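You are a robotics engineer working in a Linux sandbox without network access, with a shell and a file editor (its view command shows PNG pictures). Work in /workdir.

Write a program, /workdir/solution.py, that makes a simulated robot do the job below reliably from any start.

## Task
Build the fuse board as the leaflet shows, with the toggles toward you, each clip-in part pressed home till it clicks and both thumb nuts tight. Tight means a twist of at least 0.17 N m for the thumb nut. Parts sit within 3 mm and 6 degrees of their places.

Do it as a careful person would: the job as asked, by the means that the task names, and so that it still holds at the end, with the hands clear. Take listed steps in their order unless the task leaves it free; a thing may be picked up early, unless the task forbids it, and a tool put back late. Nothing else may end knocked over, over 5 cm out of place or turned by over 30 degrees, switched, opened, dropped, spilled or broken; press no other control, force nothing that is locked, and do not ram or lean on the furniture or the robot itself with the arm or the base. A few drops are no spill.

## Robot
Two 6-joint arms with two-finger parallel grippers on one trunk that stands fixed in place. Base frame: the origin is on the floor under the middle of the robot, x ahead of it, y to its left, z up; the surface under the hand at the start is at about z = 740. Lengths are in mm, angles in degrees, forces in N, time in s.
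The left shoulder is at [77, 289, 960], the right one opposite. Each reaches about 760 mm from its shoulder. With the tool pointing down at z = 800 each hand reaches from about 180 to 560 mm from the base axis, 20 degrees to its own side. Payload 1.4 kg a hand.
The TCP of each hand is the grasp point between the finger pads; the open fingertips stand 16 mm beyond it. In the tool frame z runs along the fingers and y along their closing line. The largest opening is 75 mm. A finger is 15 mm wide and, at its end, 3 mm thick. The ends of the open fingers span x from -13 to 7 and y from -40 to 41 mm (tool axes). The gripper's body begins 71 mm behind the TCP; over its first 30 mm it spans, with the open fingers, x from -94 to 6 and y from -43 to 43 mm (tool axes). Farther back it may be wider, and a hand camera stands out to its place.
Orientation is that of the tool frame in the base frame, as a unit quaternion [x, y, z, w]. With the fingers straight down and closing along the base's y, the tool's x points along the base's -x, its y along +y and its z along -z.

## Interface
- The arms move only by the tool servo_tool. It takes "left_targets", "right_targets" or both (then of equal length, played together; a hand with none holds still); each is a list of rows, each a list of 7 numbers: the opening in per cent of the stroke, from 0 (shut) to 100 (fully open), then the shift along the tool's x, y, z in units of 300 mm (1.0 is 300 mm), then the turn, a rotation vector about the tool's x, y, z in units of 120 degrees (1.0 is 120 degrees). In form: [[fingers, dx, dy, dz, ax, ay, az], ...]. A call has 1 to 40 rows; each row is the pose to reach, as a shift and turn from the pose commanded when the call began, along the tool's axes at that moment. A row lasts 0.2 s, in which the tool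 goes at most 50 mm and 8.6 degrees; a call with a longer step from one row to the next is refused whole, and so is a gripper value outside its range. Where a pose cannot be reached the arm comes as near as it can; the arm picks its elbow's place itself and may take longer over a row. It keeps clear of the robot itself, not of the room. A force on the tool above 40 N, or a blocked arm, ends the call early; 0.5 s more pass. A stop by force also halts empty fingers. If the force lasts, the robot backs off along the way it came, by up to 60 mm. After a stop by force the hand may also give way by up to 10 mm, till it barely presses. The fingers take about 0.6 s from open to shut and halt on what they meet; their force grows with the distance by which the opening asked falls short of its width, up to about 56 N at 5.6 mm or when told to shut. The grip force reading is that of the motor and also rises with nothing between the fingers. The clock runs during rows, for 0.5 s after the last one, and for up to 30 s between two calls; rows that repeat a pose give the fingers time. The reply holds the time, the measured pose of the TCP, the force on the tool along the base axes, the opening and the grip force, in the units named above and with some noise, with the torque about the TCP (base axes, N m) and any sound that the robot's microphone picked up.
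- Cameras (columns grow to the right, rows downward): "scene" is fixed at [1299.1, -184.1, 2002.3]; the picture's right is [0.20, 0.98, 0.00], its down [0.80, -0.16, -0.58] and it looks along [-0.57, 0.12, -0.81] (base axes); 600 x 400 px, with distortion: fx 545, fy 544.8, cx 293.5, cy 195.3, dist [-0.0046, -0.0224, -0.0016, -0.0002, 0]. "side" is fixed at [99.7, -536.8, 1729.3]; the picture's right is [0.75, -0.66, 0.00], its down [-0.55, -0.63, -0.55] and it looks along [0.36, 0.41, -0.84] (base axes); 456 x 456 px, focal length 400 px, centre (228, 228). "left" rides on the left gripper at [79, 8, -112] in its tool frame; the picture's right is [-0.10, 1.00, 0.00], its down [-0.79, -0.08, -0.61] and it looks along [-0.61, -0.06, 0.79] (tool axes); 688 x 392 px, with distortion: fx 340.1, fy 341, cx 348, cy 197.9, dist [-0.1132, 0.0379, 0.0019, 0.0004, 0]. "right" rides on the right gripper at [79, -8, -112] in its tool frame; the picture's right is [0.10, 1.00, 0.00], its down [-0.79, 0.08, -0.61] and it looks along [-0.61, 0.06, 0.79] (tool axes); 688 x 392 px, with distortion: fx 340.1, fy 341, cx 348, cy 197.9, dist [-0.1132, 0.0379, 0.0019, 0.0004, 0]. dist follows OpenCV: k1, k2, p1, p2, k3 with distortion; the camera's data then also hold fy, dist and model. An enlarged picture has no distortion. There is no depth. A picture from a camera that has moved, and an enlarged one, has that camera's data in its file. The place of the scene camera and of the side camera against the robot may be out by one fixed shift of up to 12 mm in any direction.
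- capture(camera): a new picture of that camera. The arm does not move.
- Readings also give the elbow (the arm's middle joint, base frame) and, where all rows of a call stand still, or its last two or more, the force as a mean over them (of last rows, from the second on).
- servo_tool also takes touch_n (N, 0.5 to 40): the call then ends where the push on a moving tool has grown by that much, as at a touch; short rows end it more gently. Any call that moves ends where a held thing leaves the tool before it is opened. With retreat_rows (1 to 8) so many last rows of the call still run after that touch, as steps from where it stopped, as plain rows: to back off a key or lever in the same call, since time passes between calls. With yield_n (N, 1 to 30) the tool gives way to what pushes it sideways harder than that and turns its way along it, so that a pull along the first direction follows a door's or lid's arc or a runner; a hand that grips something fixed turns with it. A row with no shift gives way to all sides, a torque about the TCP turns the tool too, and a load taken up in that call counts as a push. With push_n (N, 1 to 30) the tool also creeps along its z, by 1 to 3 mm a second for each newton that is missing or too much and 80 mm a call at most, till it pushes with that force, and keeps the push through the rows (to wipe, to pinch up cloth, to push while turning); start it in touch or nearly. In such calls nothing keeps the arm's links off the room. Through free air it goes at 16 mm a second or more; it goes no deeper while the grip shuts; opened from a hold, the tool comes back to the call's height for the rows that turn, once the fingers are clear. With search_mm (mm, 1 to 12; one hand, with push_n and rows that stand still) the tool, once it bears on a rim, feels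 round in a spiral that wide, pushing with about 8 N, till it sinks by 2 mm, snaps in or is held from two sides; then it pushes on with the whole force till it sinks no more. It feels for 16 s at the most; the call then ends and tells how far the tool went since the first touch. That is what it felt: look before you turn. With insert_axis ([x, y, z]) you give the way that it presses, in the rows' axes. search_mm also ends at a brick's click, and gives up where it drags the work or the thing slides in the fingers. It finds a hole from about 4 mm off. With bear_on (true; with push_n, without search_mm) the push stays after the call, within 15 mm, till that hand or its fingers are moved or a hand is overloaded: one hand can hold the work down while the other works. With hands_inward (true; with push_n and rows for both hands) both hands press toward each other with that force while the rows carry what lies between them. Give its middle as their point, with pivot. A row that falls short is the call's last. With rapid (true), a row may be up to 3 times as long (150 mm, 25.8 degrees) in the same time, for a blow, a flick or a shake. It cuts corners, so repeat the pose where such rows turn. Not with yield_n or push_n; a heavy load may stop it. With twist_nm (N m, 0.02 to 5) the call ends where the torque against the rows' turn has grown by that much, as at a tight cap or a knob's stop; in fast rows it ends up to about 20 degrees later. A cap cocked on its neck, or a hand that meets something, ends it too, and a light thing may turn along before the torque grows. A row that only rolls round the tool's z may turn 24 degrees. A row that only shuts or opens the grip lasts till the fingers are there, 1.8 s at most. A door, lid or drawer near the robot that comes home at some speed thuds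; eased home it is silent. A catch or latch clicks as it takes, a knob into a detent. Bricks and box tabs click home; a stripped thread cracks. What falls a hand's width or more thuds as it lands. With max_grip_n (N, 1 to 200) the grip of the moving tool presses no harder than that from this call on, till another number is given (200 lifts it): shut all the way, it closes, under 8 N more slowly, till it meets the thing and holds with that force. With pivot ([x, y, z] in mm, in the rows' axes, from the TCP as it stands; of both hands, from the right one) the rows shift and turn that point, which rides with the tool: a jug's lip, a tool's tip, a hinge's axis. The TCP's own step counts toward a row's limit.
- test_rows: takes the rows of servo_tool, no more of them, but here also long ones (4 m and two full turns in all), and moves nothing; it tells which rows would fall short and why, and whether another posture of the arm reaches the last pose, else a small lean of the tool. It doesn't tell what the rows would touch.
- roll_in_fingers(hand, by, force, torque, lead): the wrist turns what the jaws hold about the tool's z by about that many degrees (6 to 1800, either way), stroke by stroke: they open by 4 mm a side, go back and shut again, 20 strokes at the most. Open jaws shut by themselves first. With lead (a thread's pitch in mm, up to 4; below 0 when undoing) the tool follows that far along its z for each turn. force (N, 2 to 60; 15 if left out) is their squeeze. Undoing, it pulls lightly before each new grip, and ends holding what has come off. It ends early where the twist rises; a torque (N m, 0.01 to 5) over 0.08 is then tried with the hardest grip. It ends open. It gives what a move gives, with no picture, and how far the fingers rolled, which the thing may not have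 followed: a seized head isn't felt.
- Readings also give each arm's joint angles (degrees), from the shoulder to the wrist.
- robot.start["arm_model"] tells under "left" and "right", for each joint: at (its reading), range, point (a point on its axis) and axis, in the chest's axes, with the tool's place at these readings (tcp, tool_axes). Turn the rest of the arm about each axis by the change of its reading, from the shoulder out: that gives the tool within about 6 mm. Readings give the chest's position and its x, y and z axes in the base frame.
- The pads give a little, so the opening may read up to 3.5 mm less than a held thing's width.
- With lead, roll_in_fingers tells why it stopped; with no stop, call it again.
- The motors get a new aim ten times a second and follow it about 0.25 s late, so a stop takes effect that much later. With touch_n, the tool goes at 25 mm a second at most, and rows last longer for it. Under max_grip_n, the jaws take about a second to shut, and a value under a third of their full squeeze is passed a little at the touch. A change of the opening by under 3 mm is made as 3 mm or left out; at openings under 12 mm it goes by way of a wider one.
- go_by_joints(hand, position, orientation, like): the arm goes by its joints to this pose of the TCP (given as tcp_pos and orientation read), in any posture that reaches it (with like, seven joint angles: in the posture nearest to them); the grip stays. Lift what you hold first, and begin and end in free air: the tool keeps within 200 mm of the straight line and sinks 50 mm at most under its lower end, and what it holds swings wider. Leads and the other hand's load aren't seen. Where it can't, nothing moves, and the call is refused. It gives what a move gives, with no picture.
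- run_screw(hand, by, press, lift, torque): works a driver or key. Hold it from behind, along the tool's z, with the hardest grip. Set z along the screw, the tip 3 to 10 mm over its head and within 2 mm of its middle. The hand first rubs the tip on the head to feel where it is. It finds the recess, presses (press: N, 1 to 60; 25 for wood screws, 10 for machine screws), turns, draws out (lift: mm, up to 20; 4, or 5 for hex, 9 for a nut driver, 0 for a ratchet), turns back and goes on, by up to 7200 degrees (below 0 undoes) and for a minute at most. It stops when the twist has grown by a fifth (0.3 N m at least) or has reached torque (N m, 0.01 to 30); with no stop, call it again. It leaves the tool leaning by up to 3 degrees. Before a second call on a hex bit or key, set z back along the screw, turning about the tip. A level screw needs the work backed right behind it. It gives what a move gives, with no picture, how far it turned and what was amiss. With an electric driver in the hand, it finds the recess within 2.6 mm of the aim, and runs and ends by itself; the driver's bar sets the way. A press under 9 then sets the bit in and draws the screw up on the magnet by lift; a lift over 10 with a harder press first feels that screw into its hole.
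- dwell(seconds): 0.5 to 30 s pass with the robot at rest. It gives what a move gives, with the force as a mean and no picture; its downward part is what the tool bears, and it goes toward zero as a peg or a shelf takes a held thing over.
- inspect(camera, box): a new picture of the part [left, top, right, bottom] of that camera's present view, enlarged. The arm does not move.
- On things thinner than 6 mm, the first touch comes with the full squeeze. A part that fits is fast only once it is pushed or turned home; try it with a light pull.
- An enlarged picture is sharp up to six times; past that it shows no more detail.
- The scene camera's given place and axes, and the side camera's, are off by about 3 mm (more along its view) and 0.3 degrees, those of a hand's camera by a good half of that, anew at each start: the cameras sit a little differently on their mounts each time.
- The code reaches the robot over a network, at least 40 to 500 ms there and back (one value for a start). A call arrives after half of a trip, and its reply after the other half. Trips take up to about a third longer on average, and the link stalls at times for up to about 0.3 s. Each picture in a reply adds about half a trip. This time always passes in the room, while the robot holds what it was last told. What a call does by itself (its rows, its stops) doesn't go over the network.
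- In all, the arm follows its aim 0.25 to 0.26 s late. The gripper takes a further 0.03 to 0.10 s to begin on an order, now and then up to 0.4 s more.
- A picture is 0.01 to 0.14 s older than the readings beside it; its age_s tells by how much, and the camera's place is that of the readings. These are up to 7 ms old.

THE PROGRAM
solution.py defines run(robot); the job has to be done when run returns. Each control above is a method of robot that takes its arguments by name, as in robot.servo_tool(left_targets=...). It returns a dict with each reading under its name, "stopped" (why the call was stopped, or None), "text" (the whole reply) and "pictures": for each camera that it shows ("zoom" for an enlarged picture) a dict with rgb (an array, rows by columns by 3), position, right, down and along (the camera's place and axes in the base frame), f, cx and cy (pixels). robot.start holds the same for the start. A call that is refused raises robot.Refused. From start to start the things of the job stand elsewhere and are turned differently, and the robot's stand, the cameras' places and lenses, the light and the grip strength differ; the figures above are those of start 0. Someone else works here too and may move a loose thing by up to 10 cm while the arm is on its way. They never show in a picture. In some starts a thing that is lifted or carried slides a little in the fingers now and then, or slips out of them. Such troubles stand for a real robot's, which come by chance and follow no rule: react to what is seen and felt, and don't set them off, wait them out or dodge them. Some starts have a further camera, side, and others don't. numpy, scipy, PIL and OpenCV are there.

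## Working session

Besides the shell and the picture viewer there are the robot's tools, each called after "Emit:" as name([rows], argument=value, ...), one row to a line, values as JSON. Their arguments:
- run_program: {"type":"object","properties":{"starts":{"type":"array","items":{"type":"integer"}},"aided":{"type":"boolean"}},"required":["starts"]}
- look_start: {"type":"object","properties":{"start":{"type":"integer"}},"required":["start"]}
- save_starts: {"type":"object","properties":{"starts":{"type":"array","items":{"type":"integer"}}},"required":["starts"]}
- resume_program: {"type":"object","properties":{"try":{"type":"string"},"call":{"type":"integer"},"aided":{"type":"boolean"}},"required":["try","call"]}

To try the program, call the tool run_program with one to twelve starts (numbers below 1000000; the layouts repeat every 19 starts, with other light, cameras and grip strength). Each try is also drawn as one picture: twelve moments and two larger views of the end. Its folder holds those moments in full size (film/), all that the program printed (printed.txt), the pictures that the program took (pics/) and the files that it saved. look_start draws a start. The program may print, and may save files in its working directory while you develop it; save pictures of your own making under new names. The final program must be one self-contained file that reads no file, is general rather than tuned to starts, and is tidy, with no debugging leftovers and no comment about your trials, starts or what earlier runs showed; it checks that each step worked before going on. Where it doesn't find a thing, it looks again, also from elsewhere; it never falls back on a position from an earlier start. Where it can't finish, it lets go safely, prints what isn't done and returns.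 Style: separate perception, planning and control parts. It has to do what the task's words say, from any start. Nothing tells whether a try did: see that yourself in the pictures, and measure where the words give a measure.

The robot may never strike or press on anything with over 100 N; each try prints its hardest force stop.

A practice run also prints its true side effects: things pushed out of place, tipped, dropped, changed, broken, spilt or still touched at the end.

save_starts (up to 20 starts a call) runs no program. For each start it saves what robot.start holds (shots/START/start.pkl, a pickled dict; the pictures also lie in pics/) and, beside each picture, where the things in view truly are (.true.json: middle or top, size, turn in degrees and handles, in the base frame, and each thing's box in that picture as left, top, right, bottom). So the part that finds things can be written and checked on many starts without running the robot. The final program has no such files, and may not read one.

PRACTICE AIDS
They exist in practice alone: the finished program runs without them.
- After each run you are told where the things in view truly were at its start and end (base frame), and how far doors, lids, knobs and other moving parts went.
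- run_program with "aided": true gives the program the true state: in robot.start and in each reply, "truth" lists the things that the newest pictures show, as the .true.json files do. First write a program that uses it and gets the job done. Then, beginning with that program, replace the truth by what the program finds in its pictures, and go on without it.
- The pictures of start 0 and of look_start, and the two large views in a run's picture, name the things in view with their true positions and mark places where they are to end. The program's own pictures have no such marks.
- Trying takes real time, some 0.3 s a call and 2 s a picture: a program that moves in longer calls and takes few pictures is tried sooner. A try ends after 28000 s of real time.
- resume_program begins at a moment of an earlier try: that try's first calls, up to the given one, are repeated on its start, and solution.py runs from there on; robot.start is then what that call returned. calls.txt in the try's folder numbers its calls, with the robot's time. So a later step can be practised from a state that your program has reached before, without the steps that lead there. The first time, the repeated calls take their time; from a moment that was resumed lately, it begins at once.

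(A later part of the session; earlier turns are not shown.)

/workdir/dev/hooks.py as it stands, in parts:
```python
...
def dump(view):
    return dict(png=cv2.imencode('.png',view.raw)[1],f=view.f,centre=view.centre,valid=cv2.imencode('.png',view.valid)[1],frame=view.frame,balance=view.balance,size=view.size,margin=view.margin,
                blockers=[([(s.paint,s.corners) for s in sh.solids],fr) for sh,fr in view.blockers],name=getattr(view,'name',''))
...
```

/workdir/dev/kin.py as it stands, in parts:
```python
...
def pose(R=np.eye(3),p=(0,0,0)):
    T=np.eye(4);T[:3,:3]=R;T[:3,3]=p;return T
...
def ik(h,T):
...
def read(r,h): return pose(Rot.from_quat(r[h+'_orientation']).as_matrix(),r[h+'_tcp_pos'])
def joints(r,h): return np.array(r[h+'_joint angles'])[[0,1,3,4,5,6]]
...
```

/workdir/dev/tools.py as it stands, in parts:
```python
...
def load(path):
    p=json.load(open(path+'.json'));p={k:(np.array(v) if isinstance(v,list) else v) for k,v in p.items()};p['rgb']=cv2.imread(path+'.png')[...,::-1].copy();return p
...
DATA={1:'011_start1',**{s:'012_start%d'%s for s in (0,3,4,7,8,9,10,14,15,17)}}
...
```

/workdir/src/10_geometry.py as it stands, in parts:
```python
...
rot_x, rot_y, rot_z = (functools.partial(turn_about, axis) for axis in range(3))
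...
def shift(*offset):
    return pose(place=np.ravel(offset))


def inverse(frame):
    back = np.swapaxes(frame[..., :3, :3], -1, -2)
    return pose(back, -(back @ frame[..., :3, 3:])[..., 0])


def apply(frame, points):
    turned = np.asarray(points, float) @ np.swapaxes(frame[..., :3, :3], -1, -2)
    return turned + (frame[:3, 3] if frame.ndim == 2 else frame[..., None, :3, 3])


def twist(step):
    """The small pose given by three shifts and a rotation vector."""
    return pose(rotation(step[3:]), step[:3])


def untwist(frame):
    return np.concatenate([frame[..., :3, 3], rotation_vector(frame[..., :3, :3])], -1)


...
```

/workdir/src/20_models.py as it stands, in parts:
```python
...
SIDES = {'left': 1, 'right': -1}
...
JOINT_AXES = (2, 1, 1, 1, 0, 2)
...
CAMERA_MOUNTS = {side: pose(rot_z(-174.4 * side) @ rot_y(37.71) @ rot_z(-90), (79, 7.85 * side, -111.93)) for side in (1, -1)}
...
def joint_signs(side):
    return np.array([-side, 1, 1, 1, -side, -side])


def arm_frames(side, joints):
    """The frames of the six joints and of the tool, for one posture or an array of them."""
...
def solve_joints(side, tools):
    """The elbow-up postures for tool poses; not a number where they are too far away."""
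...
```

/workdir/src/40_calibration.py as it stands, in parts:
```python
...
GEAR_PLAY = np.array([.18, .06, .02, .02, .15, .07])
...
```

```bash
cd /workdir; cat > dev/ana11.py <<'E'
exec(open('/workdir/dev/tools.py').read())
import kin
TB=pickle.load(open('dev/trueboard.pkl','rb'));TB={s:pose(rot_z(-90),np.r_[np.round((T[:2,3]-[35,0])/50)*50+[35,0],740]) for s,T in TB.items()}
AX=JOINT_AXES
def grav(side,q):
    F=arm_frames(side,q);ms=[(1,(0,0,132),1.3),(2,(-60,0,120),1.),(3,(0,0,40),.45),(4,(0,0,20),.35),(5,(10,0,50),.8)];tau=np.zeros(6)
    for j in range(6):
        ax=F[j][:3,AX[j]]*joint_signs(side)[j]
        for l,c,m in ms:
            if l>=j: tau[j]+=ax@np.cross((apply(F[l],c)-F[j][:3,3])/1000,[0,0,-9.81*m])
    return tau
SETS={}
for s in DATA:
    for e in pickle.load(open(f'/workdir/runs/{DATA[s]}/log.pkl','rb')):
        if e[0]=='sight': SETS.setdefault((s,e[1]),[]).append((e[2],e[3],inverse(e[4])@e[5],grav(e[1],e[2])))
O=pickle.load(open('dev/ana6.pkl','rb'))
for s in (1,10):
    L=pickle.load(open(f'/workdir/runs/006_start{s}/log.pkl','rb'))
    for r in O[s][1]:
        if r['sc']>.42 and r['q'][0]>-5:
            side=SIDES[r['h']];q=solve_joints(side,r['cam']@inverse(CAMERA_MOUNTS[side]))
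            e=[e for e in L if e[0]=='go' and e[1]==r['h'] and np.allclose(kin.joints(e[3],r['h']),r['q'])][0]
            SETS[s,side].append((q,np.clip((kin.ik(r['h'],e[2])-q)/[.25,1,1,1,1,.7],-1,1),inverse(r['cam'])@r['T'],grav(side,q)))
pickle.dump((SETS,TB),open('/tmp/sets.pkl','wb'))
E
python3 dev/ana11.py; cat > dev/ana12.py <<'E'
exec(open('/workdir/dev/tools.py').read())
from scipy.optimize import least_squares
SETS,TB=pickle.load(open('/tmp/sets.pkl','rb'))
GR=dict(off=[3]*6,mount=[2,2,2,.2,.2,.2],play=[.1]*6,base=[8,8,8,.5,.5,.01],grav=[.001,.2,.3,1,1,1],scale=[.02]*6,f=[.02],link=[3,3,3,3])
def res(p,side,rows,B):
    q,sl,seen,g=map(np.array,zip(*rows));z=np.zeros(6)
    qq=q+p.get('off',z)-(GEAR_PLAY+p.get('play',z))*sl+p.get('grav',z)*g+p.get('scale',z)*(q-[0,30,90,45,90,0])
    F=arm_frames(side,qq);T=F[:,6].copy()
    if 'link' in p:
        for l,k in zip(p['link'],(1,2,3,5)): T[:,:3,3]+=l*F[:,k,:3,2]
    seen=seen.copy()
    if 'f' in p: seen[:,2,3]*=1+p['f'][0]
    b=shift(60,300*side,960);b=b@twist(p.get('base',z))@inverse(b)
    return untwist(inverse(B)@b@T@CAMERA_MOUNTS[side]@twist(p.get('mount',z))@seen)
def fit(key,names):
    sig=np.concatenate([GR[n] for n in names]);un=lambda x:dict(zip(names,np.split(x*sig,np.cumsum([len(GR[n]) for n in names])[:-1])))
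    o=least_squares(lambda x:np.r_[(res(un(x),key[1],SETS[key],TB[key[0]])/[.5,.6,.7,.25,.25,.15]).ravel(),x],np.zeros(len(sig)))
    return un(o.x),res(un(o.x),key[1],SETS[key],TB[key[0]]),o.cost*2
if __name__=='__main__':
  for extra in ([],['base'],['grav'],['scale'],['f'],['link'],['base','f'],['base','grav']):
    R=[fit(k,['off','mount','play']+extra) for k in SETS]
    print(extra,'chi2 %.0f'%sum(r[2] for r in R),'n',sum(r[1].size for r in R),np.vstack([r[1] for r in R]).std(0))
    for n in extra or ['mount']: print('    ',n,'mean',np.mean([r[0][n] for r in R],0).round(3).tolist(),'sd',np.std([r[0][n] for r in R],0).round(3).tolist())
E
python3 dev/ana12.py
```

```text
[] chi2 2423 n 1092 [0.96 0.89 1.2  0.25 0.28 0.12]
     mount mean [-0.123, 1.335, 1.021, -0.042, 0.025, 0.026] sd [2.292, 1.047, 3.764, 0.157, 0.202, 0.167]
['base'] chi2 433 n 1092 [0.33 0.32 0.35 0.15 0.09 0.07]
     base mean [2.841, -0.522, 1.367, 0.041, -0.387, 0.0] sd [8.635, 3.102, 2.261, 0.216, 0.241, 0.0]
['grav'] chi2 1504 n 1092 [0.79 0.67 0.63 0.2  0.25 0.13]
     grav mean [-0.0, 0.018, 0.041, 0.206, -0.558, -0.046] sd [0.0, 0.106, 0.106, 0.244, 0.491, 0.179]
['scale'] chi2 1240 n 1092 [0.64 0.57 0.52 0.21 0.25 0.15]
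     scale mean [-0.002, -0.003, -0.002, -0.003, 0.006, -0.002] sd [0.014, 0.015, 0.005, 0.005, 0.006, 0.007]
['f'] chi2 2100 n 1092 [0.85 0.86 1.16 0.24 0.26 0.12]
     f mean [0.006] sd [0.011]
['link'] chi2 1509 n 1092 [0.81 0.62 0.75 0.22 0.21 0.12]
     link mean [0.861, 0.797, -2.088, 1.117] sd [1.394, 2.719, 1.893, 3.095]
['base', 'f'] chi2 414 n 1092 [0.31 0.3  0.34 0.15 0.09 0.07]
     base mean [2.574, -0.316, 1.408, 0.041, -0.392, 0.0] sd [8.169, 2.724, 2.229, 0.211, 0.242, 0.0]
     f mean [0.001] sd [0.005]
['base', 'grav'] chi2 396 n 1092 [0.3  0.3  0.32 0.15 0.08 0.07]
     base mean [2.789, -0.424, 1.153, 0.032, -0.366, 0.0] sd [8.475, 3.069, 2.123, 0.183, 0.289, 0.0]
     grav mean [0.0, 0.008, 0.027, 0.076, -0.084, -0.024] sd [0.0, 0.037, 0.058, 0.142, 0.314, 0.059]
```

```bash
cd /workdir; cat > /tmp/t.py <<'E'
exec(open('/workdir/dev/ana12.py').read().split("if __name__")[0])
GR['base']=[12,8,8,.8,.8,.01]
for k in SETS:
    p,r,c=fit(k,['off','mount','play','base']);print(k,len(r),'base',p['base'][:5].round(1),'off',p['off'].round(1),'m',p['mount'][:3].round(1),'play',(p['play']+GEAR_PLAY).round(2))
E
python3 /tmp/t.py
```

```text
(1, 1) 19 base [10.9  1.3 -4.2  0.3 -0.9] off [-0.6  1.  -0.3  3.3 -1.7 -0.4] m [ 2.1  1.3 -1.6] play [0.19 0.08 0.01 0.02 0.09 0.09]
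(1, -1) 19 base [19.4  0.6 -2.2 -0.4 -0.6] off [ 0.5  0.6  0.2  4.4  1.  -0.2] m [-0.9  0.1 -1.7] play [0.2  0.09 0.03 0.03 0.18 0.06]
(0, 1) 6 base [ 2.2 -1.7  5.1 -0.  -0.7] off [ 0.2  0.9  1.  -0.4  1.  -0.4] m [-0.8  0.  -2.1] play [0.14 0.11 0.05 0.02 0.17 0.01]
(0, -1) 6 base [14.4  8.9 -0.9 -0.2 -0.4] off [-0.6 -0.5  2.   1.6  0.5 -0.5] m [-0.8 -0.6  0.7] play [ 0.12  0.11  0.02 -0.    0.15  0.07]
(3, 1) 6 base [13.5 -1.  -1.4 -0.2 -0.5] off [-0.4  1.2 -0.1  3.7 -0.5  1.4] m [1.3 0.6 0.3] play [0.19 0.06 0.   0.02 0.1  0.06]
(3, -1) 6 base [-11.7  -1.4   3.1   0.3  -0.5] off [ 0.2  1.2 -0.6 -2.1  0.8  1.2] m [-0.3 -0.1 -1.2] play [0.17 0.06 0.06 0.01 0.14 0.03]
(4, 1) 6 base [-3.8 -4.6  3.9  0.2 -0.9] off [-0.6  1.2  0.3 -0.7 -0.8 -4.3] m [1.  0.7 0.7] play [0.16 0.05 0.03 0.01 0.14 0.05]
(4, -1) 6 base [ 0.1  1.3  2.4  0.  -0.1] off [-0.3 -0.1  0.5 -0.5 -0.8 -0.8] m [-1.2 -0.2 -0.4] play [0.18 0.06 0.04 0.07 0.12 0.08]
(7, 1) 6 base [11.2 -1.8  1.7 -0.  -0.4] off [-0.4  0.4  0.6  2.2 -0.9 -0.7] m [0.5 0.3 0.9] play [0.19 0.06 0.02 0.03 0.16 0.06]
(7, -1) 6 base [ 0.3 -0.2  1.2 -0.2 -0.3] off [-0.5  0.1  0.5 -0.6 -2.2 -3.4] m [-0.6  0.3  0.1] play [0.17 0.07 0.06 0.02 0.18 0.06]
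(8, 1) 6 base [-7.6 -2.8  1.7 -0.  -0.2] off [-0.2 -0.1  0.7 -2.2  0.1  0.7] m [1.1 0.5 1.2] play [0.17 0.04 0.02 0.02 0.18 0.01]
(8, -1) 6 base [ 6.2  1.8  1.8  0.  -0.3] off [-0.6 -0.1  1.6 -0.1 -1.2  2.5] m [-0.4  0.2  0.6] play [0.18 0.07 0.03 0.02 0.13 0.04]
(9, 1) 6 base [-12.3  -2.8   2.3   0.4  -0.5] off [-1.   0.3  0.2 -2.8 -1.6  0.9] m [ 0.9 -0.8 -2.8] play [0.15 0.05 0.01 0.02 0.17 0.05]
(9, -1) 6 base [-4.9  4.1  2.6  0.1 -0.2] off [ 0.1  0.9 -0.3 -0.7  0.9 -3.5] m [-2.1 -0.  -1.4] play [0.17 0.06 0.03 0.02 0.13 0.01]
(10, 1) 19 base [ 5.4 -3.8  2.6  0.2 -1. ] off [-0.1  0.8  1.   0.3  0.4 -2.2] m [ 0.4  1.3 -2.6] play [0.19 0.08 0.04 0.01 0.17 0.06]
(10, -1) 17 base [-3.4 -1.2  2.2 -0.2 -0.9] off [ 0.1  0.7  0.6 -1.5  0.5  4.8] m [-0.7  1.   2.1] play [ 0.19  0.   -0.02 -0.    0.17  0.07]
(14, 1) 6 base [-2.4  0.6  0.8  0.3 -0.3] off [-0.6  1.2 -0.2  0.4 -0.5 -3.3] m [-0.6  1.  -1.2] play [ 0.15  0.06 -0.01  0.02  0.2   0.11]
(14, -1) 6 base [-1.6  1.3  2.5  0.  -0.4] off [-0.2  0.3  0.7 -1.  -0.   2. ] m [-2.2 -1.6 -1. ] play [0.14 0.06 0.02 0.02 0.11 0.05]
(15, 1) 6 base [19.8 -4.9 -3.1  0.6 -0.3] off [-0.   0.4  0.7  5.   2.2  2.2] m [ 1.7  0.6 -0.1] play [0.19 0.06 0.02 0.03 0.05 0.07]
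(15, -1) 6 base [10.9 -0.9  0.  -0.3 -0. ] off [ 0.   0.3  0.   2.7 -0.1  1.3] m [-0.1  0.  -1.9] play [0.16 0.06 0.01 0.02 0.12 0.09]
(17, 1) 6 base [ 0.6 -2.8  1.9 -0.  -0.6] off [-0.   0.2  1.  -0.8  0.3  1.1] m [1.1 1.5 2.2] play [0.13 0.06 0.06 0.01 0.12 0.08]
(17, -1) 6 base [-2.7 -0.2  2.9  0.1 -0.6] off [ 0.2  0.9  0.2 -0.9  1.   2.6] m [-0.5  0.4 -1.1] play [0.17 0.03 0.02 0.04 0.14 0.07]
```

```bash
cd /workdir && ls && ls src dev && wc -l src/*.py
```

```text
__pycache__
dev
pics
runs
shots
solution.py
src
start0
dev:
a.png
ana10.py
ana11.py
ana12.py
ana6.pkl
ana6.py
ana6b.py
ana6c.py
ana8.py
ana9.py
b.png
base.py
board.pkl
build.sh
c.png
det.py
exp1.py
exp2.py
exp3.py
exp4.py
exp5.py
exp6.py
exp7.py
fitboard.py
fitfix.py
fitnut.py
fitparts.py
fric.py
hand.py
hooks.py
kin.py
mont.py
params.py
rect.py
scenes0.png
scenes1.png
scenes2.png
scenes3.png
tools.py
trueboard.pkl
trueboard.py

src:
10_geometry.py
20_models.py
30_vision.py
40_calibration.py
50_survey.py
60_planning.py
70_control.py
75_eyes.py
80_job.py
  196 src/10_geometry.py
  294 src/20_models.py
  209 src/30_vision.py
   48 src/40_calibration.py
  149 src/50_survey.py
  286 src/60_planning.py
  193 src/70_control.py
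   40 src/75_eyes.py
   78 src/80_job.py
 1493 total
```

```bash
cd /workdir && cat src/0*.py src/10_geometry.py src/20_models.py
```

```text
import functools
import itertools
from dataclasses import dataclass, field

import cv2
import numpy as np
from scipy.spatial.transform import Rotation


class Trouble(Exception):
    """A step did not go as planned."""


# ======================================================================================
# Geometry. Lengths are in mm, angles in degrees, poses are 4 x 4 matrices.
# ======================================================================================

X, Y, Z = np.eye(3)


def turn_about(axis, angle):
    """Rotation about the axis with this index; an array of angles gives an array of rotations."""
    angle = np.radians(angle)
    i, j = (axis + 1) % 3, (axis + 2) % 3
    result = np.zeros(np.shape(angle) + (3, 3))
    result[..., axis, axis] = 1
    result[..., i, i] = result[..., j, j] = np.cos(angle)
    result[..., j, i], result[..., i, j] = np.sin(angle), -np.sin(angle)
    return result


rot_x, rot_y, rot_z = (functools.partial(turn_about, axis) for axis in range(3))


def rotation(vector):
    return cv2.Rodrigues(np.radians(np.asarray(vector, float)))[0]


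def rotation_vector(matrix):
    return Rotation.from_matrix(matrix).as_rotvec(degrees=True)


def pose(turn=np.eye(3), place=(0, 0, 0)):
    result = np.zeros(np.broadcast_shapes(np.shape(turn)[:-2], np.shape(place)[:-1]) + (4, 4))
    result[..., :3, :3], result[..., :3, 3], result[..., 3, 3] = turn, place, 1
    return result


def shift(*offset):
    return pose(place=np.ravel(offset))


def inverse(frame):
    back = np.swapaxes(frame[..., :3, :3], -1, -2)
    return pose(back, -(back @ frame[..., :3, 3:])[..., 0])


def apply(frame, points):
    turned = np.asarray(points, float) @ np.swapaxes(frame[..., :3, :3], -1, -2)
    return turned + (frame[:3, 3] if frame.ndim == 2 else frame[..., None, :3, 3])


def twist(step):
    """The small pose given by three shifts and a rotation vector."""
    return pose(rotation(step[3:]), step[:3])


def untwist(frame):
    return np.concatenate([frame[..., :3, 3], rotation_vector(frame[..., :3, :3])], -1)


def blend(first, second, share):
    return first @ twist(untwist(inverse(first) @ second) * share)


def norm(vectors):
    return np.linalg.norm(vectors, axis=-1)


def unit(vectors):
    return vectors / np.maximum(norm(vectors), 1e-9)[..., None]


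def heading(vector):
    return np.degrees(np.arctan2(vector[1], vector[0]))


def angle_between(first, second):
    return np.degrees(np.arccos(np.clip(unit(first) @ unit(second), -1, 1)))


class Solid:
    """A convex body between two parallel outlines with equally many corners."""

    def __init__(self, paint, bottom, top):
        count = len(bottom)
        self.paint = paint
        self.corners = np.vstack([bottom, top]).astype(float)
        self.centre = self.corners.mean(0)
        ring, after = np.arange(count), (np.arange(count) + 1) % count
        a, b, c = (self.corners[np.r_[i]] for i in ((ring, 0, count), (after, 1, count + 1), (ring + count, 2, count + 2)))
        normals = unit(np.cross(b - a, c - a))
        normals *= np.sign(np.sum(normals * (a - self.centre), 1))[:, None]
        self.planes = np.c_[normals, -np.sum(normals * a, 1)]
        self.ends = np.c_[np.r_[ring, ring + count, after], np.r_[after, after + count, after + count]]
        self.sides = normals[np.c_[np.r_[ring, ring, ring], np.r_[0 * ring + count, 0 * ring + count + 1, after]]]

    def moved(self, frame):
        return Solid(self.paint, *np.split(apply(frame, self.corners), 2))

    def skin(self, spacing):
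        """Points spread over the surface."""
        def between(first, second):
            return np.linspace(first, second, int(np.ceil(norm(second - first).max() / spacing)) + 1)

        rings = np.stack(np.split(self.corners, 2), 1)
        bottom, top = np.vstack([between(a, b)[:-1] for a, b in zip(rings, np.roll(rings, -1, 0))]).swapaxes(0, 1)
        sheets = between(bottom, top), between(bottom, bottom.mean(0)), between(top, top.mean(0))
        points = np.vstack([sheet.reshape(-1, 3) for sheet in sheets])
        return points[np.unique(np.round(points / spacing / .7), axis=0, return_index=True)[1]]


def prism(paint, outline, axis, low, high):
    """An outline in the other two axes, drawn out along one axis."""
    return Solid(paint, *(np.insert(np.array(outline, float), axis, end, axis=1) for end in (low, high)))


def box(paint, x, y, z):
    """A box; each extent is a pair of limits or half of a centred length."""
    (x0, x1), (y0, y1), (z0, z1) = ((-e, e) if np.isscalar(e) else e for e in (x, y, z))
    return prism(paint, [(x0, y0), (x1, y0), (x1, y1), (x0, y1)], 2, z0, z1)


def disc(paint, x, y, radius, z, facets=20, top_radius=None):
    angles = np.arange(facets) * 2 * np.pi / facets
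    return Solid(paint, *(np.c_[x + r * np.cos(angles), y + r * np.sin(angles), np.full(facets, height)]
                          for r, height in zip((radius, top_radius or radius), z)))


def collar(paint, x, y, profile, facets=14):
    """The solids made by sweeping a profile of radii and heights round an upright axis."""
    rims = [[(x + r * np.cos(a), y + r * np.sin(a), z) for r, z in profile] for a in np.linspace(0, 2 * np.pi, facets + 1)]
    return [Solid(paint, first, second) for first, second in zip(rims, rims[1:])]


def walls(paint, x, y, half_x, half_y, thickness, z):
    """The four walls of a rectangular frame."""
    return [wall for s in (-1, 1) for wall in (
        box(paint, (x - half_x, x + half_x), (y + s * half_y, y + s * (half_y - thickness)), z),
        box(paint, (x + s * half_x, x + s * (half_x - thickness)), (y - half_y, y + half_y), z))]


class Shape:
    """A rigid thing made of painted convex solids."""

    def __init__(self, solids):
        self.solids = solids
        self.paints = np.array([s.paint for s in solids])
        self.centres = np.array([s.centre for s in solids])
        self.radii = np.array([norm(s.corners - s.centre).max() for s in solids])
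        self.planes = np.tile([0, 0, 0, -1e6], (len(solids), max(len(s.planes) for s in solids), 1))
        for index, solid in enumerate(solids):
            self.planes[index, :len(solid.planes)] = solid.planes
        self.corners = np.vstack([s.corners for s in solids])
        starts = np.cumsum([0] + [len(s.corners) for s in solids])
        self.ends = np.vstack([s.ends + start for s, start in zip(solids, starts)])
        self.sides = np.vstack([s.sides for s in solids])
        self.low, self.high = self.corners.min(0), self.corners.max(0)
        self.middle = (self.low + self.high) / 2
        self.radius = norm(self.corners - self.middle).max()

    def skin(self, spacing):
        return np.vstack([solid.skin(spacing) for solid in self.solids])

    def gaps(self, points, limit):
        """How far points lie outside, up to a limit; below zero inside."""
        result = np.full(len(points), float(limit))
        near = np.nonzero(np.all((points > self.low - limit) & (points < self.high + limit), 1))[0]
        close = np.c_[points[near], np.ones(len(near))].T
        result[near] = functools.reduce(np.minimum, ((solid.planes @ close).max(0) for solid in self.solids), limit)
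        return result

    def trace(self, eye, rays):
        """Distance, paint and surface normal where unit rays from the eye first hit."""
        distance, paint, normal = np.full(len(rays), np.inf), np.zeros(len(rays), int), np.zeros((len(rays), 3))
        offsets = self.centres - eye
        ray, solid = np.nonzero(norm(offsets) ** 2 - (rays @ offsets.T) ** 2 < self.radii ** 2)
        slope = np.einsum('nkc,nc->nk', self.planes[solid, :, :3], rays[ray]) + 1e-12
        reach = -(self.planes @ np.r_[eye, 1])[solid] / slope
        entries = np.where(slope < 0, reach, -np.inf)
        entry, face = entries.max(1), entries.argmax(1)
        hits = np.nonzero((entry < np.where(slope > 0, reach, np.inf).min(1)) & (entry > 0))[0]
        hits = hits[np.argsort(-entry[hits])]
        distance[ray[hits]], paint[ray[hits]] = entry[hits], self.paints[solid[hits]]
        normal[ray[hits]] = self.planes[solid[hits], face[hits], :3]
        return distance, paint, normal


# ======================================================================================
# Models: the robot's arms and hands
# ======================================================================================

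TABLE = 740
SIDES = {'left': 1, 'right': -1}
JOINT_LIMITS = np.array([[-148, 173], [-88, 118], [24, 175], [-88, 88], [2, 178], [-118, 118]], float)
JOINT_AXES = (2, 1, 1, 1, 0, 2)
JOINT_STIFFNESS = np.array([80, 80, 80, 10, 10, 10]) * 1000 * np.pi / 180       # N mm per degree
LINKS = ((20, 0, 0), (0, 0, 264), (-60, 0, 245), (0, 0, 74), (0, 0, 35.3), (44, 0, 131))
STROKE = 75
FINGERTIP = 16
FINGER_SECTIONS = ((16, -6.5, 3), (0, -20, 5.5), (-20, -37, 10), (-40, -57, 18), (-54, -94, 24), (-62, -94, 25))
CAMERA_MOUNTS = {side: pose(rot_z(-174.4 * side) @ rot_y(37.71) @ rot_z(-90), (79, 7.85 * side, -111.93)) for side in (1, -1)}

(WOOD, WHITE, DARK, STEEL, BRASS, SLATE, GREY, CLEAR, RED, BLUE, GREEN, ORANGE, PURPLE, YELLOW) = range(14)
PALETTE = np.array([(1.1, .92, .7), (1.45, 1.5, 1.55), (.25, .25, .27), (.9, .92, .98), (1.05, .7, .2),
                    (.45, .48, .55), (.9, .93, 1), (.95, 1, 1.05), (1.2, .2, .2), (.2, .45, 1.15),
                    (.2, .75, .35), (1.55, .7, .15), (.65, .35, 1), (1.5, 1.2, .15)], np.float32)


def joint_signs(side):
    return np.array([-side, 1, 1, 1, -side, -side])


def arm_frames(side, joints):
    """The frames of the six joints and of the tool, for one posture or an array of them."""
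    angles = (np.asarray(joints) - [0, 0, 0, 0, 90, 0]) * joint_signs(side)
    frames = [pose(rot_z(angles[..., 0]), (60, 300 * side, 960))]
    for index in range(1, 6):
        frames.append(frames[-1] @ pose(turn_about(JOINT_AXES[index], angles[..., index]), LINKS[index - 1]))
    return np.stack(frames + [frames[-1] @ shift(LINKS[5])], -3)


def tool_pose(side, joints):
    return arm_frames(side, joints)[..., 6, :, :]


def solve_joints(side, tools):
    """The elbow-up postures for tool poses; not a number where they are too far away."""
    turn = tools[..., :3, :3]
    wrist = tools[..., :3, 3] - turn @ np.add(LINKS[4], LINKS[5]) - [60, 300 * side, 960]
    azimuth = np.degrees(np.arctan2(wrist[..., 1], wrist[..., 0]))
    local = rot_z(-azimuth) @ turn
    swing = np.degrees(np.arcsin(np.clip(-local[..., 1, 2], -1, 1)))
    pitch = np.arctan2(local[..., 0, 2], local[..., 2, 2]) % (2 * np.pi)
    roll = np.degrees(np.arctan2(local[..., 1, 0], local[..., 1, 1]))
    out = norm(wrist[..., :2]) - LINKS[0][0] - LINKS[3][2] * np.sin(pitch)
    up = wrist[..., 2] - LINKS[3][2] * np.cos(pitch)
    upper, lower = norm(LINKS[1]), norm(LINKS[2])
    cosine = (out ** 2 + up ** 2 - upper ** 2 - lower ** 2) / (2 * upper * lower)
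    bend = np.arccos(np.where(np.abs(cosine) <= 1, cosine, np.nan))
    shoulder = np.degrees(np.arctan2(out, up) - np.arctan2(lower * np.sin(bend), upper + lower * np.cos(bend)))
    elbow = np.degrees(bend + np.arctan2(-LINKS[2][0], LINKS[2][2]))
    return np.stack([-side * azimuth, shoulder, elbow, np.degrees(pitch) - shoulder - elbow,
                     90 - side * swing, -side * roll], -1)


def joint_margins(joints, limits):
    """How far each joint is from its nearer limit; below zero where there is no posture."""
    return np.nan_to_num(np.minimum(joints - limits[:, 0], limits[:, 1] - joints), nan=-90)


def jacobian(side, joints, point):
    """Shift of a point that rides with the tool, and the tool's turn, per degree of each joint."""
    frames = arm_frames(side, joints)[:6]
    axes = frames[range(6), :3, JOINT_AXES] * joint_signs(side)[:, None]
    return np.c_[np.radians(np.cross(axes, point - frames[:, :3, 3])), axes].T


def pointing_down(yaw=0, lean=0, swing=0):
    """A tool orientation whose camera looks toward the yaw, with the fingers leaning that way and sideways."""
    return rot_z(yaw) @ rot_y(180 - np.asarray(lean)) @ rot_x(swing)


def finger_solids(side, opening, grow=0):
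    rings = [[(x, side * (opening / 2 + y), z + grow) for x, y in (
        (back - grow, -grow), (6 + grow, -grow), (6 + grow, thickness + grow), (back - grow, thickness + grow))]
        for z, back, thickness in FINGER_SECTIONS]
    return [Solid(DARK, first, second) for first, second in zip(rings, rings[1:])]


PALM = [box(DARK, (-94, 8), 46, (-92, -62)), disc(DARK, -44, 0, 31, (-190, -92), 8),
        box(DARK, (-20, 76), 20, (-128, -116))]
CAMERA_BODY = box(DARK, (70, 98), 21, (-133, -104))


@functools.cache
def hand_shape(opening):
    return Shape(finger_solids(1, opening) + finger_solids(-1, opening) + PALM + [CAMERA_BODY])


@functools.cache
def hand_in_view(opening):
    """What of its own hand a camera sees, slightly enlarged."""
    return Shape(finger_solids(1, opening, 1) + finger_solids(-1, opening, 1) + [box(DARK, (-94, 14), 62, (-92, -58))])


def hand_skin():
    """Points on the shut hand, the side to which each opens, and the extra room that each needs."""
    finger = np.vstack([s.skin(spacing) for s, spacing in zip(finger_solids(1, 0), (4.5, 8, 14, 22, 28))])
    body = Shape(PALM + [CAMERA_BODY]).skin(28)
    points = np.vstack([finger, finger * [1, -1, 1], body])
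    sides = np.repeat([1, -1, 0], [len(finger), len(finger), len(body)])
    return points, sides, np.clip(-points[:, 2] * .08, 0, 7)


HAND_POINTS, HAND_SIDES, HAND_ROOM = hand_skin()


def hand_points(tools, openings):
    local = HAND_POINTS + np.multiply.outer(np.multiply.outer(openings, HAND_SIDES / 2), Y)
    return apply(tools, local)


LINK_SHAPES = [(index, Shape([solid])) for index, solid in (
    (0, box(DARK, (-50, 60), 50, (-70, 45))), (1, box(DARK, 40, 42, (-35, 300))),
    (2, box(DARK, (-95, 30), 40, (-30, 100))), (2, box(DARK, (-95, -25), 38, (100, 275))),
    (3, box(DARK, 38, 45, (-35, 45))), (3, box(DARK, (-100, 38), 34, (42, 106))))]
LINK_POINTS = [(index, shape.skin(40)) for index, shape in LINK_SHAPES[1:]]
TRUNK = Shape([box(DARK, (-200, 172), 455, (700, 890)), box(DARK, (-100, 60), 50, (890, 1700))])


def arm_links(side, joints):
    frames = arm_frames(side, joints)
    return [(shape, frames[index]) for index, shape in LINK_SHAPES]


# ======================================================================================
# Models: the board and its parts. The board's x runs to the robot's right and its y away
# from the robot; a part's origin is the middle of its underside as it sits on the board.
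# ======================================================================================

STUDS = ((-112, -64), (112, 64))
GROMMET_HOLES = ((-60, 68), (0, 68), (60, 68))
SOCKETS = {BLUE: (-46, -72), GREEN: (50, -72)}
PLATE, RAIL_SEAT, HOOD_TOP, STUD_TOP = 17, 18.55, 67, 76.5


def board_shape():
    solids = [box(WOOD, 152, 108, (0, 12)), box(WHITE, 135, 94.8, (12, PLATE)), box(STEEL, 108.3, 17.5, (22.25, 24.55))]
    solids += walls(WHITE, 0, 0, 131, 91, 2, (PLATE, 22.7))
    solids += [box(WHITE, (s * 101.3, s * 108.8), 16, (PLATE, 30.5)) for s in (-1, 1)]
    solids += [disc(STEEL, s * 143.1, t * 99.1, 4.5, (12, 12.6), 12) for s in (-1, 1) for t in (-1, 1)]
    for paint, place in SOCKETS.items():
        solids += walls(paint, *place, 43.55, 10.5, 2.8, (PLATE, 20.75))
    for place in STUDS:
        solids += [disc(WHITE, *place, 8.1, (PLATE, 62.3)), disc(WHITE, *place, 8.1, (62.3, 63.7), top_radius=6.8),
                   disc(STEEL, *place, 2.9, (62.3, STUD_TOP), 12)]
    for place in GROMMET_HOLES:
        solids += collar(WHITE, *place, [(10.7, PLATE), (14.9, PLATE), (14.9, 22.75), (11.9, 22.75), (10.7, 20.8)])
        solids += [disc(DARK, *place, 11, (PLATE, PLATE + .1))]
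    return Shape(solids)


BOARD = board_shape()
BOARD_HULL = Shape([box(WOOD, 152, 108, (0, 12)), box(WHITE, 135, 95, (12, 21)), box(STEEL, 108, 17.5, (20, 24.5)),
                    box(WHITE, 75, (53, 83), (20, 22.8)), *walls(WHITE, 0, 0, 131, 91, 2, (20, 22.7))]
                   + [box(WHITE, (s * 101.3, s * 108.8), 16, (20, 30.5)) for s in (-1, 1)]
                   + [disc(WHITE, *place, 8.7, (20, STUD_TOP), 8) for place in STUDS])


def rail_feet(paint, half_width, half_length, taper):
    def outline(side, half, inner, z):
        return [(-half, side * inner, z), (half, side * inner, z), (half, side * half_length, z), (-half, side * half_length, z)]

    levels = ((half_width - taper, 20.2, 0), (half_width - .6 * taper, 17.8, 2.4), (half_width, 17.8, 6))
    return [Solid(paint, outline(side, *low), outline(side, *high)) for side in (-1, 1) for low, high in zip(levels, levels[1:])]


@dataclass(frozen=True)
class Faces:
    """Two parallel faces to grip: their centre, the way across, their distance and their half sizes."""
    centre: tuple
    across: np.ndarray
    width: float
    along: np.ndarray
    half: tuple


@dataclass(eq=False)
class Kind:
    """A sort of part: its telling paint, how it looks, what room it takes, how it can lie and where it can be held."""
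    name: str
    key: int
    shape: Shape
    hull: Shape
    faces: list
    rests: list
    twins: tuple = (0,)
    squeeze: float = 200

    def __post_init__(self):
        self.twins = pose(rot_z(self.twins))
        self.skin = self.hull.skin(max(6, self.hull.radius / 8))
        self.rests = [self.resting(turn) for turn in self.rests]

    def resting(self, turn):
        """The pose with this turn whose lowest point is at zero, with its middle over the origin."""
        middle = turn @ self.shape.middle
        return pose(turn, (-middle[0], -middle[1], -(self.shape.corners @ turn[2]).min()))


UPRIGHT = np.eye(3)
ON_FLANK = [rot_y(90), rot_y(-90)]
ALL_ROUND = range(0, 360, 15)


def module(name, paint, poles):
    half = 8.9 * poles
    body = [box(WHITE, half, 42, (6, 43.7)), box(WHITE, half, 22.5, (43.7, 65.5))]
    solids = body + rail_feet(WHITE, half, 42, 1.5) + [
        box(paint, half - 1, (-20.5, -.8), (65.5, 65.7)),
        prism(paint, [(-17, 65.5), (-6.2, 65.5), (-14, 72.8), (-17.9, 71.3)], 0, 3 - half, half - 3)]
    for side, x in itertools.product((-1, 1), (0,) if poles == 1 else (-9, 9)):
        solids += [disc(DARK, x, side * 33, 3.6, (43.7, 43.8), 14), disc(STEEL, x, side * 33, 2.7, (43.7, 43.9), 14),
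                   box(DARK, (x - 4, x + 4), (side * 42, side * 42.1), (17.6, 27.9))]
    hull = [box(WHITE, half, (s * 17.8, s * 42), (0, 6)) for s in (-1, 1)] + body
    hull += [box(paint, half - 3, (-18, -6), (65.5, 73))]
    faces = [Faces((0, 0, 54.6), Y, 45, X, (half, 10.9)), Faces((0, 0, 48), X, 2 * half, Y, (22.5, 17.5)),
             Faces((0, 0, 25), X, 2 * half, Y, (42, 18.5))]
    faces += [Faces((0, s * 32, 21.85), Z, 43.7, X, (half - 1, 9.5)) for s in (-1, 1)]
    return Kind(name, paint, Shape(solids), Shape(hull), faces, [UPRIGHT, *ON_FLANK])


def end_stop():
    body = box(SLATE, 4.9, 24, (6, 36))
    hull = [body] + [box(SLATE, 4.9, (s * 17.8, s * 24), (0, 6)) for s in (-1, 1)]
    faces = [Faces((0, 0, 19), Y, 48, Z, (17, 4.9)), Faces((0, 0, 21), X, 9.8, Y, (24, 15)), Faces((0, 0, 21), Z, 30, Y, (16, 4.9))]
    return Kind('end stop', SLATE, Shape([body] + rail_feet(SLATE, 4.9, 24, .3)), Shape(hull), faces, [UPRIGHT, ON_FLANK[0]], (0, 180))


def terminal_bar(name, paint):
    hull = [box(paint, 40, 7, (0, 16)), box(BRASS, 34.7, 4.45, (16, 23.3))]
    holes = [box(DARK, (k * 9.4 - 1.9, k * 9.4 + 1.9), 4.55, (17.5, 21.4)) for k in range(-3, 4)]
    screws = [disc(STEEL, k * 9.4, 0, 2.5, (23.3, 24), 8) for k in range(-3, 4)]
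    faces = [Faces((0, 0, 8), Y, 14, X, (40, 8)), Faces((0, 0, 11.8), Z, 23.6, X, (34.7, 5))]
    return Kind(name, paint, Shape(hull + holes + screws), Shape(hull), faces, [UPRIGHT, rot_x(90)], (0, 180))


def round_faces(radius, low, high):
    return [Faces((0, 0, (low + high) / 2), Y, 2 * radius, X, (3, (high - low) / 2))]


def grommet():
    solids = [disc(DARK, 0, 0, r, z) for r, z in ((10, (0, 6)), (14, (6, 15.8)), (10.2, (15.8, 19)), (7, (19, 22)), (4, (22, 25)))]
    hull = [disc(DARK, 0, 0, r, z, 12) for r, z in ((10, (0, 6)), (14, (6, 16)), (9, (16, 25)))]
    return Kind('grommet', DARK, Shape(solids), Shape(hull), round_faces(14, 6, 16), [UPRIGHT], ALL_ROUND, 25)


def thumb_nut():
    solids = [disc(BRASS, 0, 0, 12.1, (0, 12)), disc(DARK, 0, 0, 3.25, (-.1, 12.1), 12)]
    return Kind('thumb nut', BRASS, Shape(solids), Shape([disc(BRASS, 0, 0, 12, (0, 12), 12)]), round_faces(12, 0, 12), [UPRIGHT], ALL_ROUND)


def hood():
    top = (47.5, 50)
    handles = [box(GREY, 49.5, (s * 56.7, s * 69.4), (50, 64)) for s in (-1, 1)]
    solids = walls(WHITE, 0, 0, 135, 95, 2.5, (0, 50)) + handles + [disc(DARK, *place, 3.8, (50, 50.1), 14) for place in STUDS]
    solids += [plate for s in (-1, 1) for plate in (box(WHITE, 135, (s * 23, s * 95), top), box(WHITE, (s * 90.5, s * 135), 95, top))]
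    faces = [Faces((0, s * 63.05, 57), Y, 12.7, X, (49.5, 7)) for s in (-1, 1)]
    return Kind('hood', WHITE, Shape(solids), Shape([box(WHITE, 135, 95, (0, 50))] + handles), faces, [UPRIGHT], (0, 180))


def clear_cover():
    shape = Shape([box(CLEAR, 92.5, 25.7, (0, 28.5))])
    return Kind('clear cover', CLEAR, shape, shape, [Faces((0, 0, 14), Y, 51.4, X, (92, 14))], [UPRIGHT], (0, 180), 20)


def leaflet():
    """The leaflet on its stand; the origin is the middle of its lower edge."""
    shape = Shape([box(WHITE, 210, (0, 4), (0, 299)).moved(pose(rot_x(-25))), box(WHITE, 210, (0, 172), (0, 3))])
    hull = Shape([prism(WHITE, [(-6, 0), (122, 278), (135, 278), (178, 0)], 0, -216, 216)])
    return Kind('leaflet', WHITE, shape, hull, [], [UPRIGHT])


LEAFLET = leaflet()
BLUE_BAR, GREEN_BAR = terminal_bar('blue terminal bar', BLUE), terminal_bar('green terminal bar', GREEN)
RED_SWITCH, BLUE_SWITCH = module('red main switch', RED, 2), module('blue safety switch', BLUE, 2)
GREEN_BREAKER, ORANGE_BREAKER, BLACK_BREAKER, PURPLE_BREAKER, YELLOW_BREAKER = (
    module(f'{name} breaker', paint, 1) for name, paint in
    (('green', GREEN), ('orange', ORANGE), ('black', DARK), ('purple', PURPLE), ('yellow', YELLOW)))
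END_STOP, GROMMET, NUT, HOOD, COVER = end_stop(), grommet(), thumb_nut(), hood(), clear_cover()

# The leaflet's steps in their order: each part and its seat on the board.
RAIL_ROW = ((END_STOP, -95), (RED_SWITCH, -72), (BLUE_SWITCH, -36), (GREEN_BREAKER, -9), (ORANGE_BREAKER, 9),
            (BLACK_BREAKER, 27), (BLACK_BREAKER, 45), (PURPLE_BREAKER, 63), (YELLOW_BREAKER, 81), (END_STOP, 95))
ASSEMBLY = ([(BLUE_BAR, shift(*SOCKETS[BLUE], PLATE)), (GREEN_BAR, shift(*SOCKETS[GREEN], PLATE))]
            + [(GROMMET, shift(*place, PLATE)) for place in GROMMET_HOLES]
            + [(kind, shift(x, 0, RAIL_SEAT)) for kind, x in RAIL_ROW]
            + [(HOOD, shift(0, 0, PLATE))] + [(NUT, shift(*place, HOOD_TOP)) for place in STUDS]
            + [(COVER, shift(0, 0, HOOD_TOP))])cat: 'src/0*.py': No such file or directory
```

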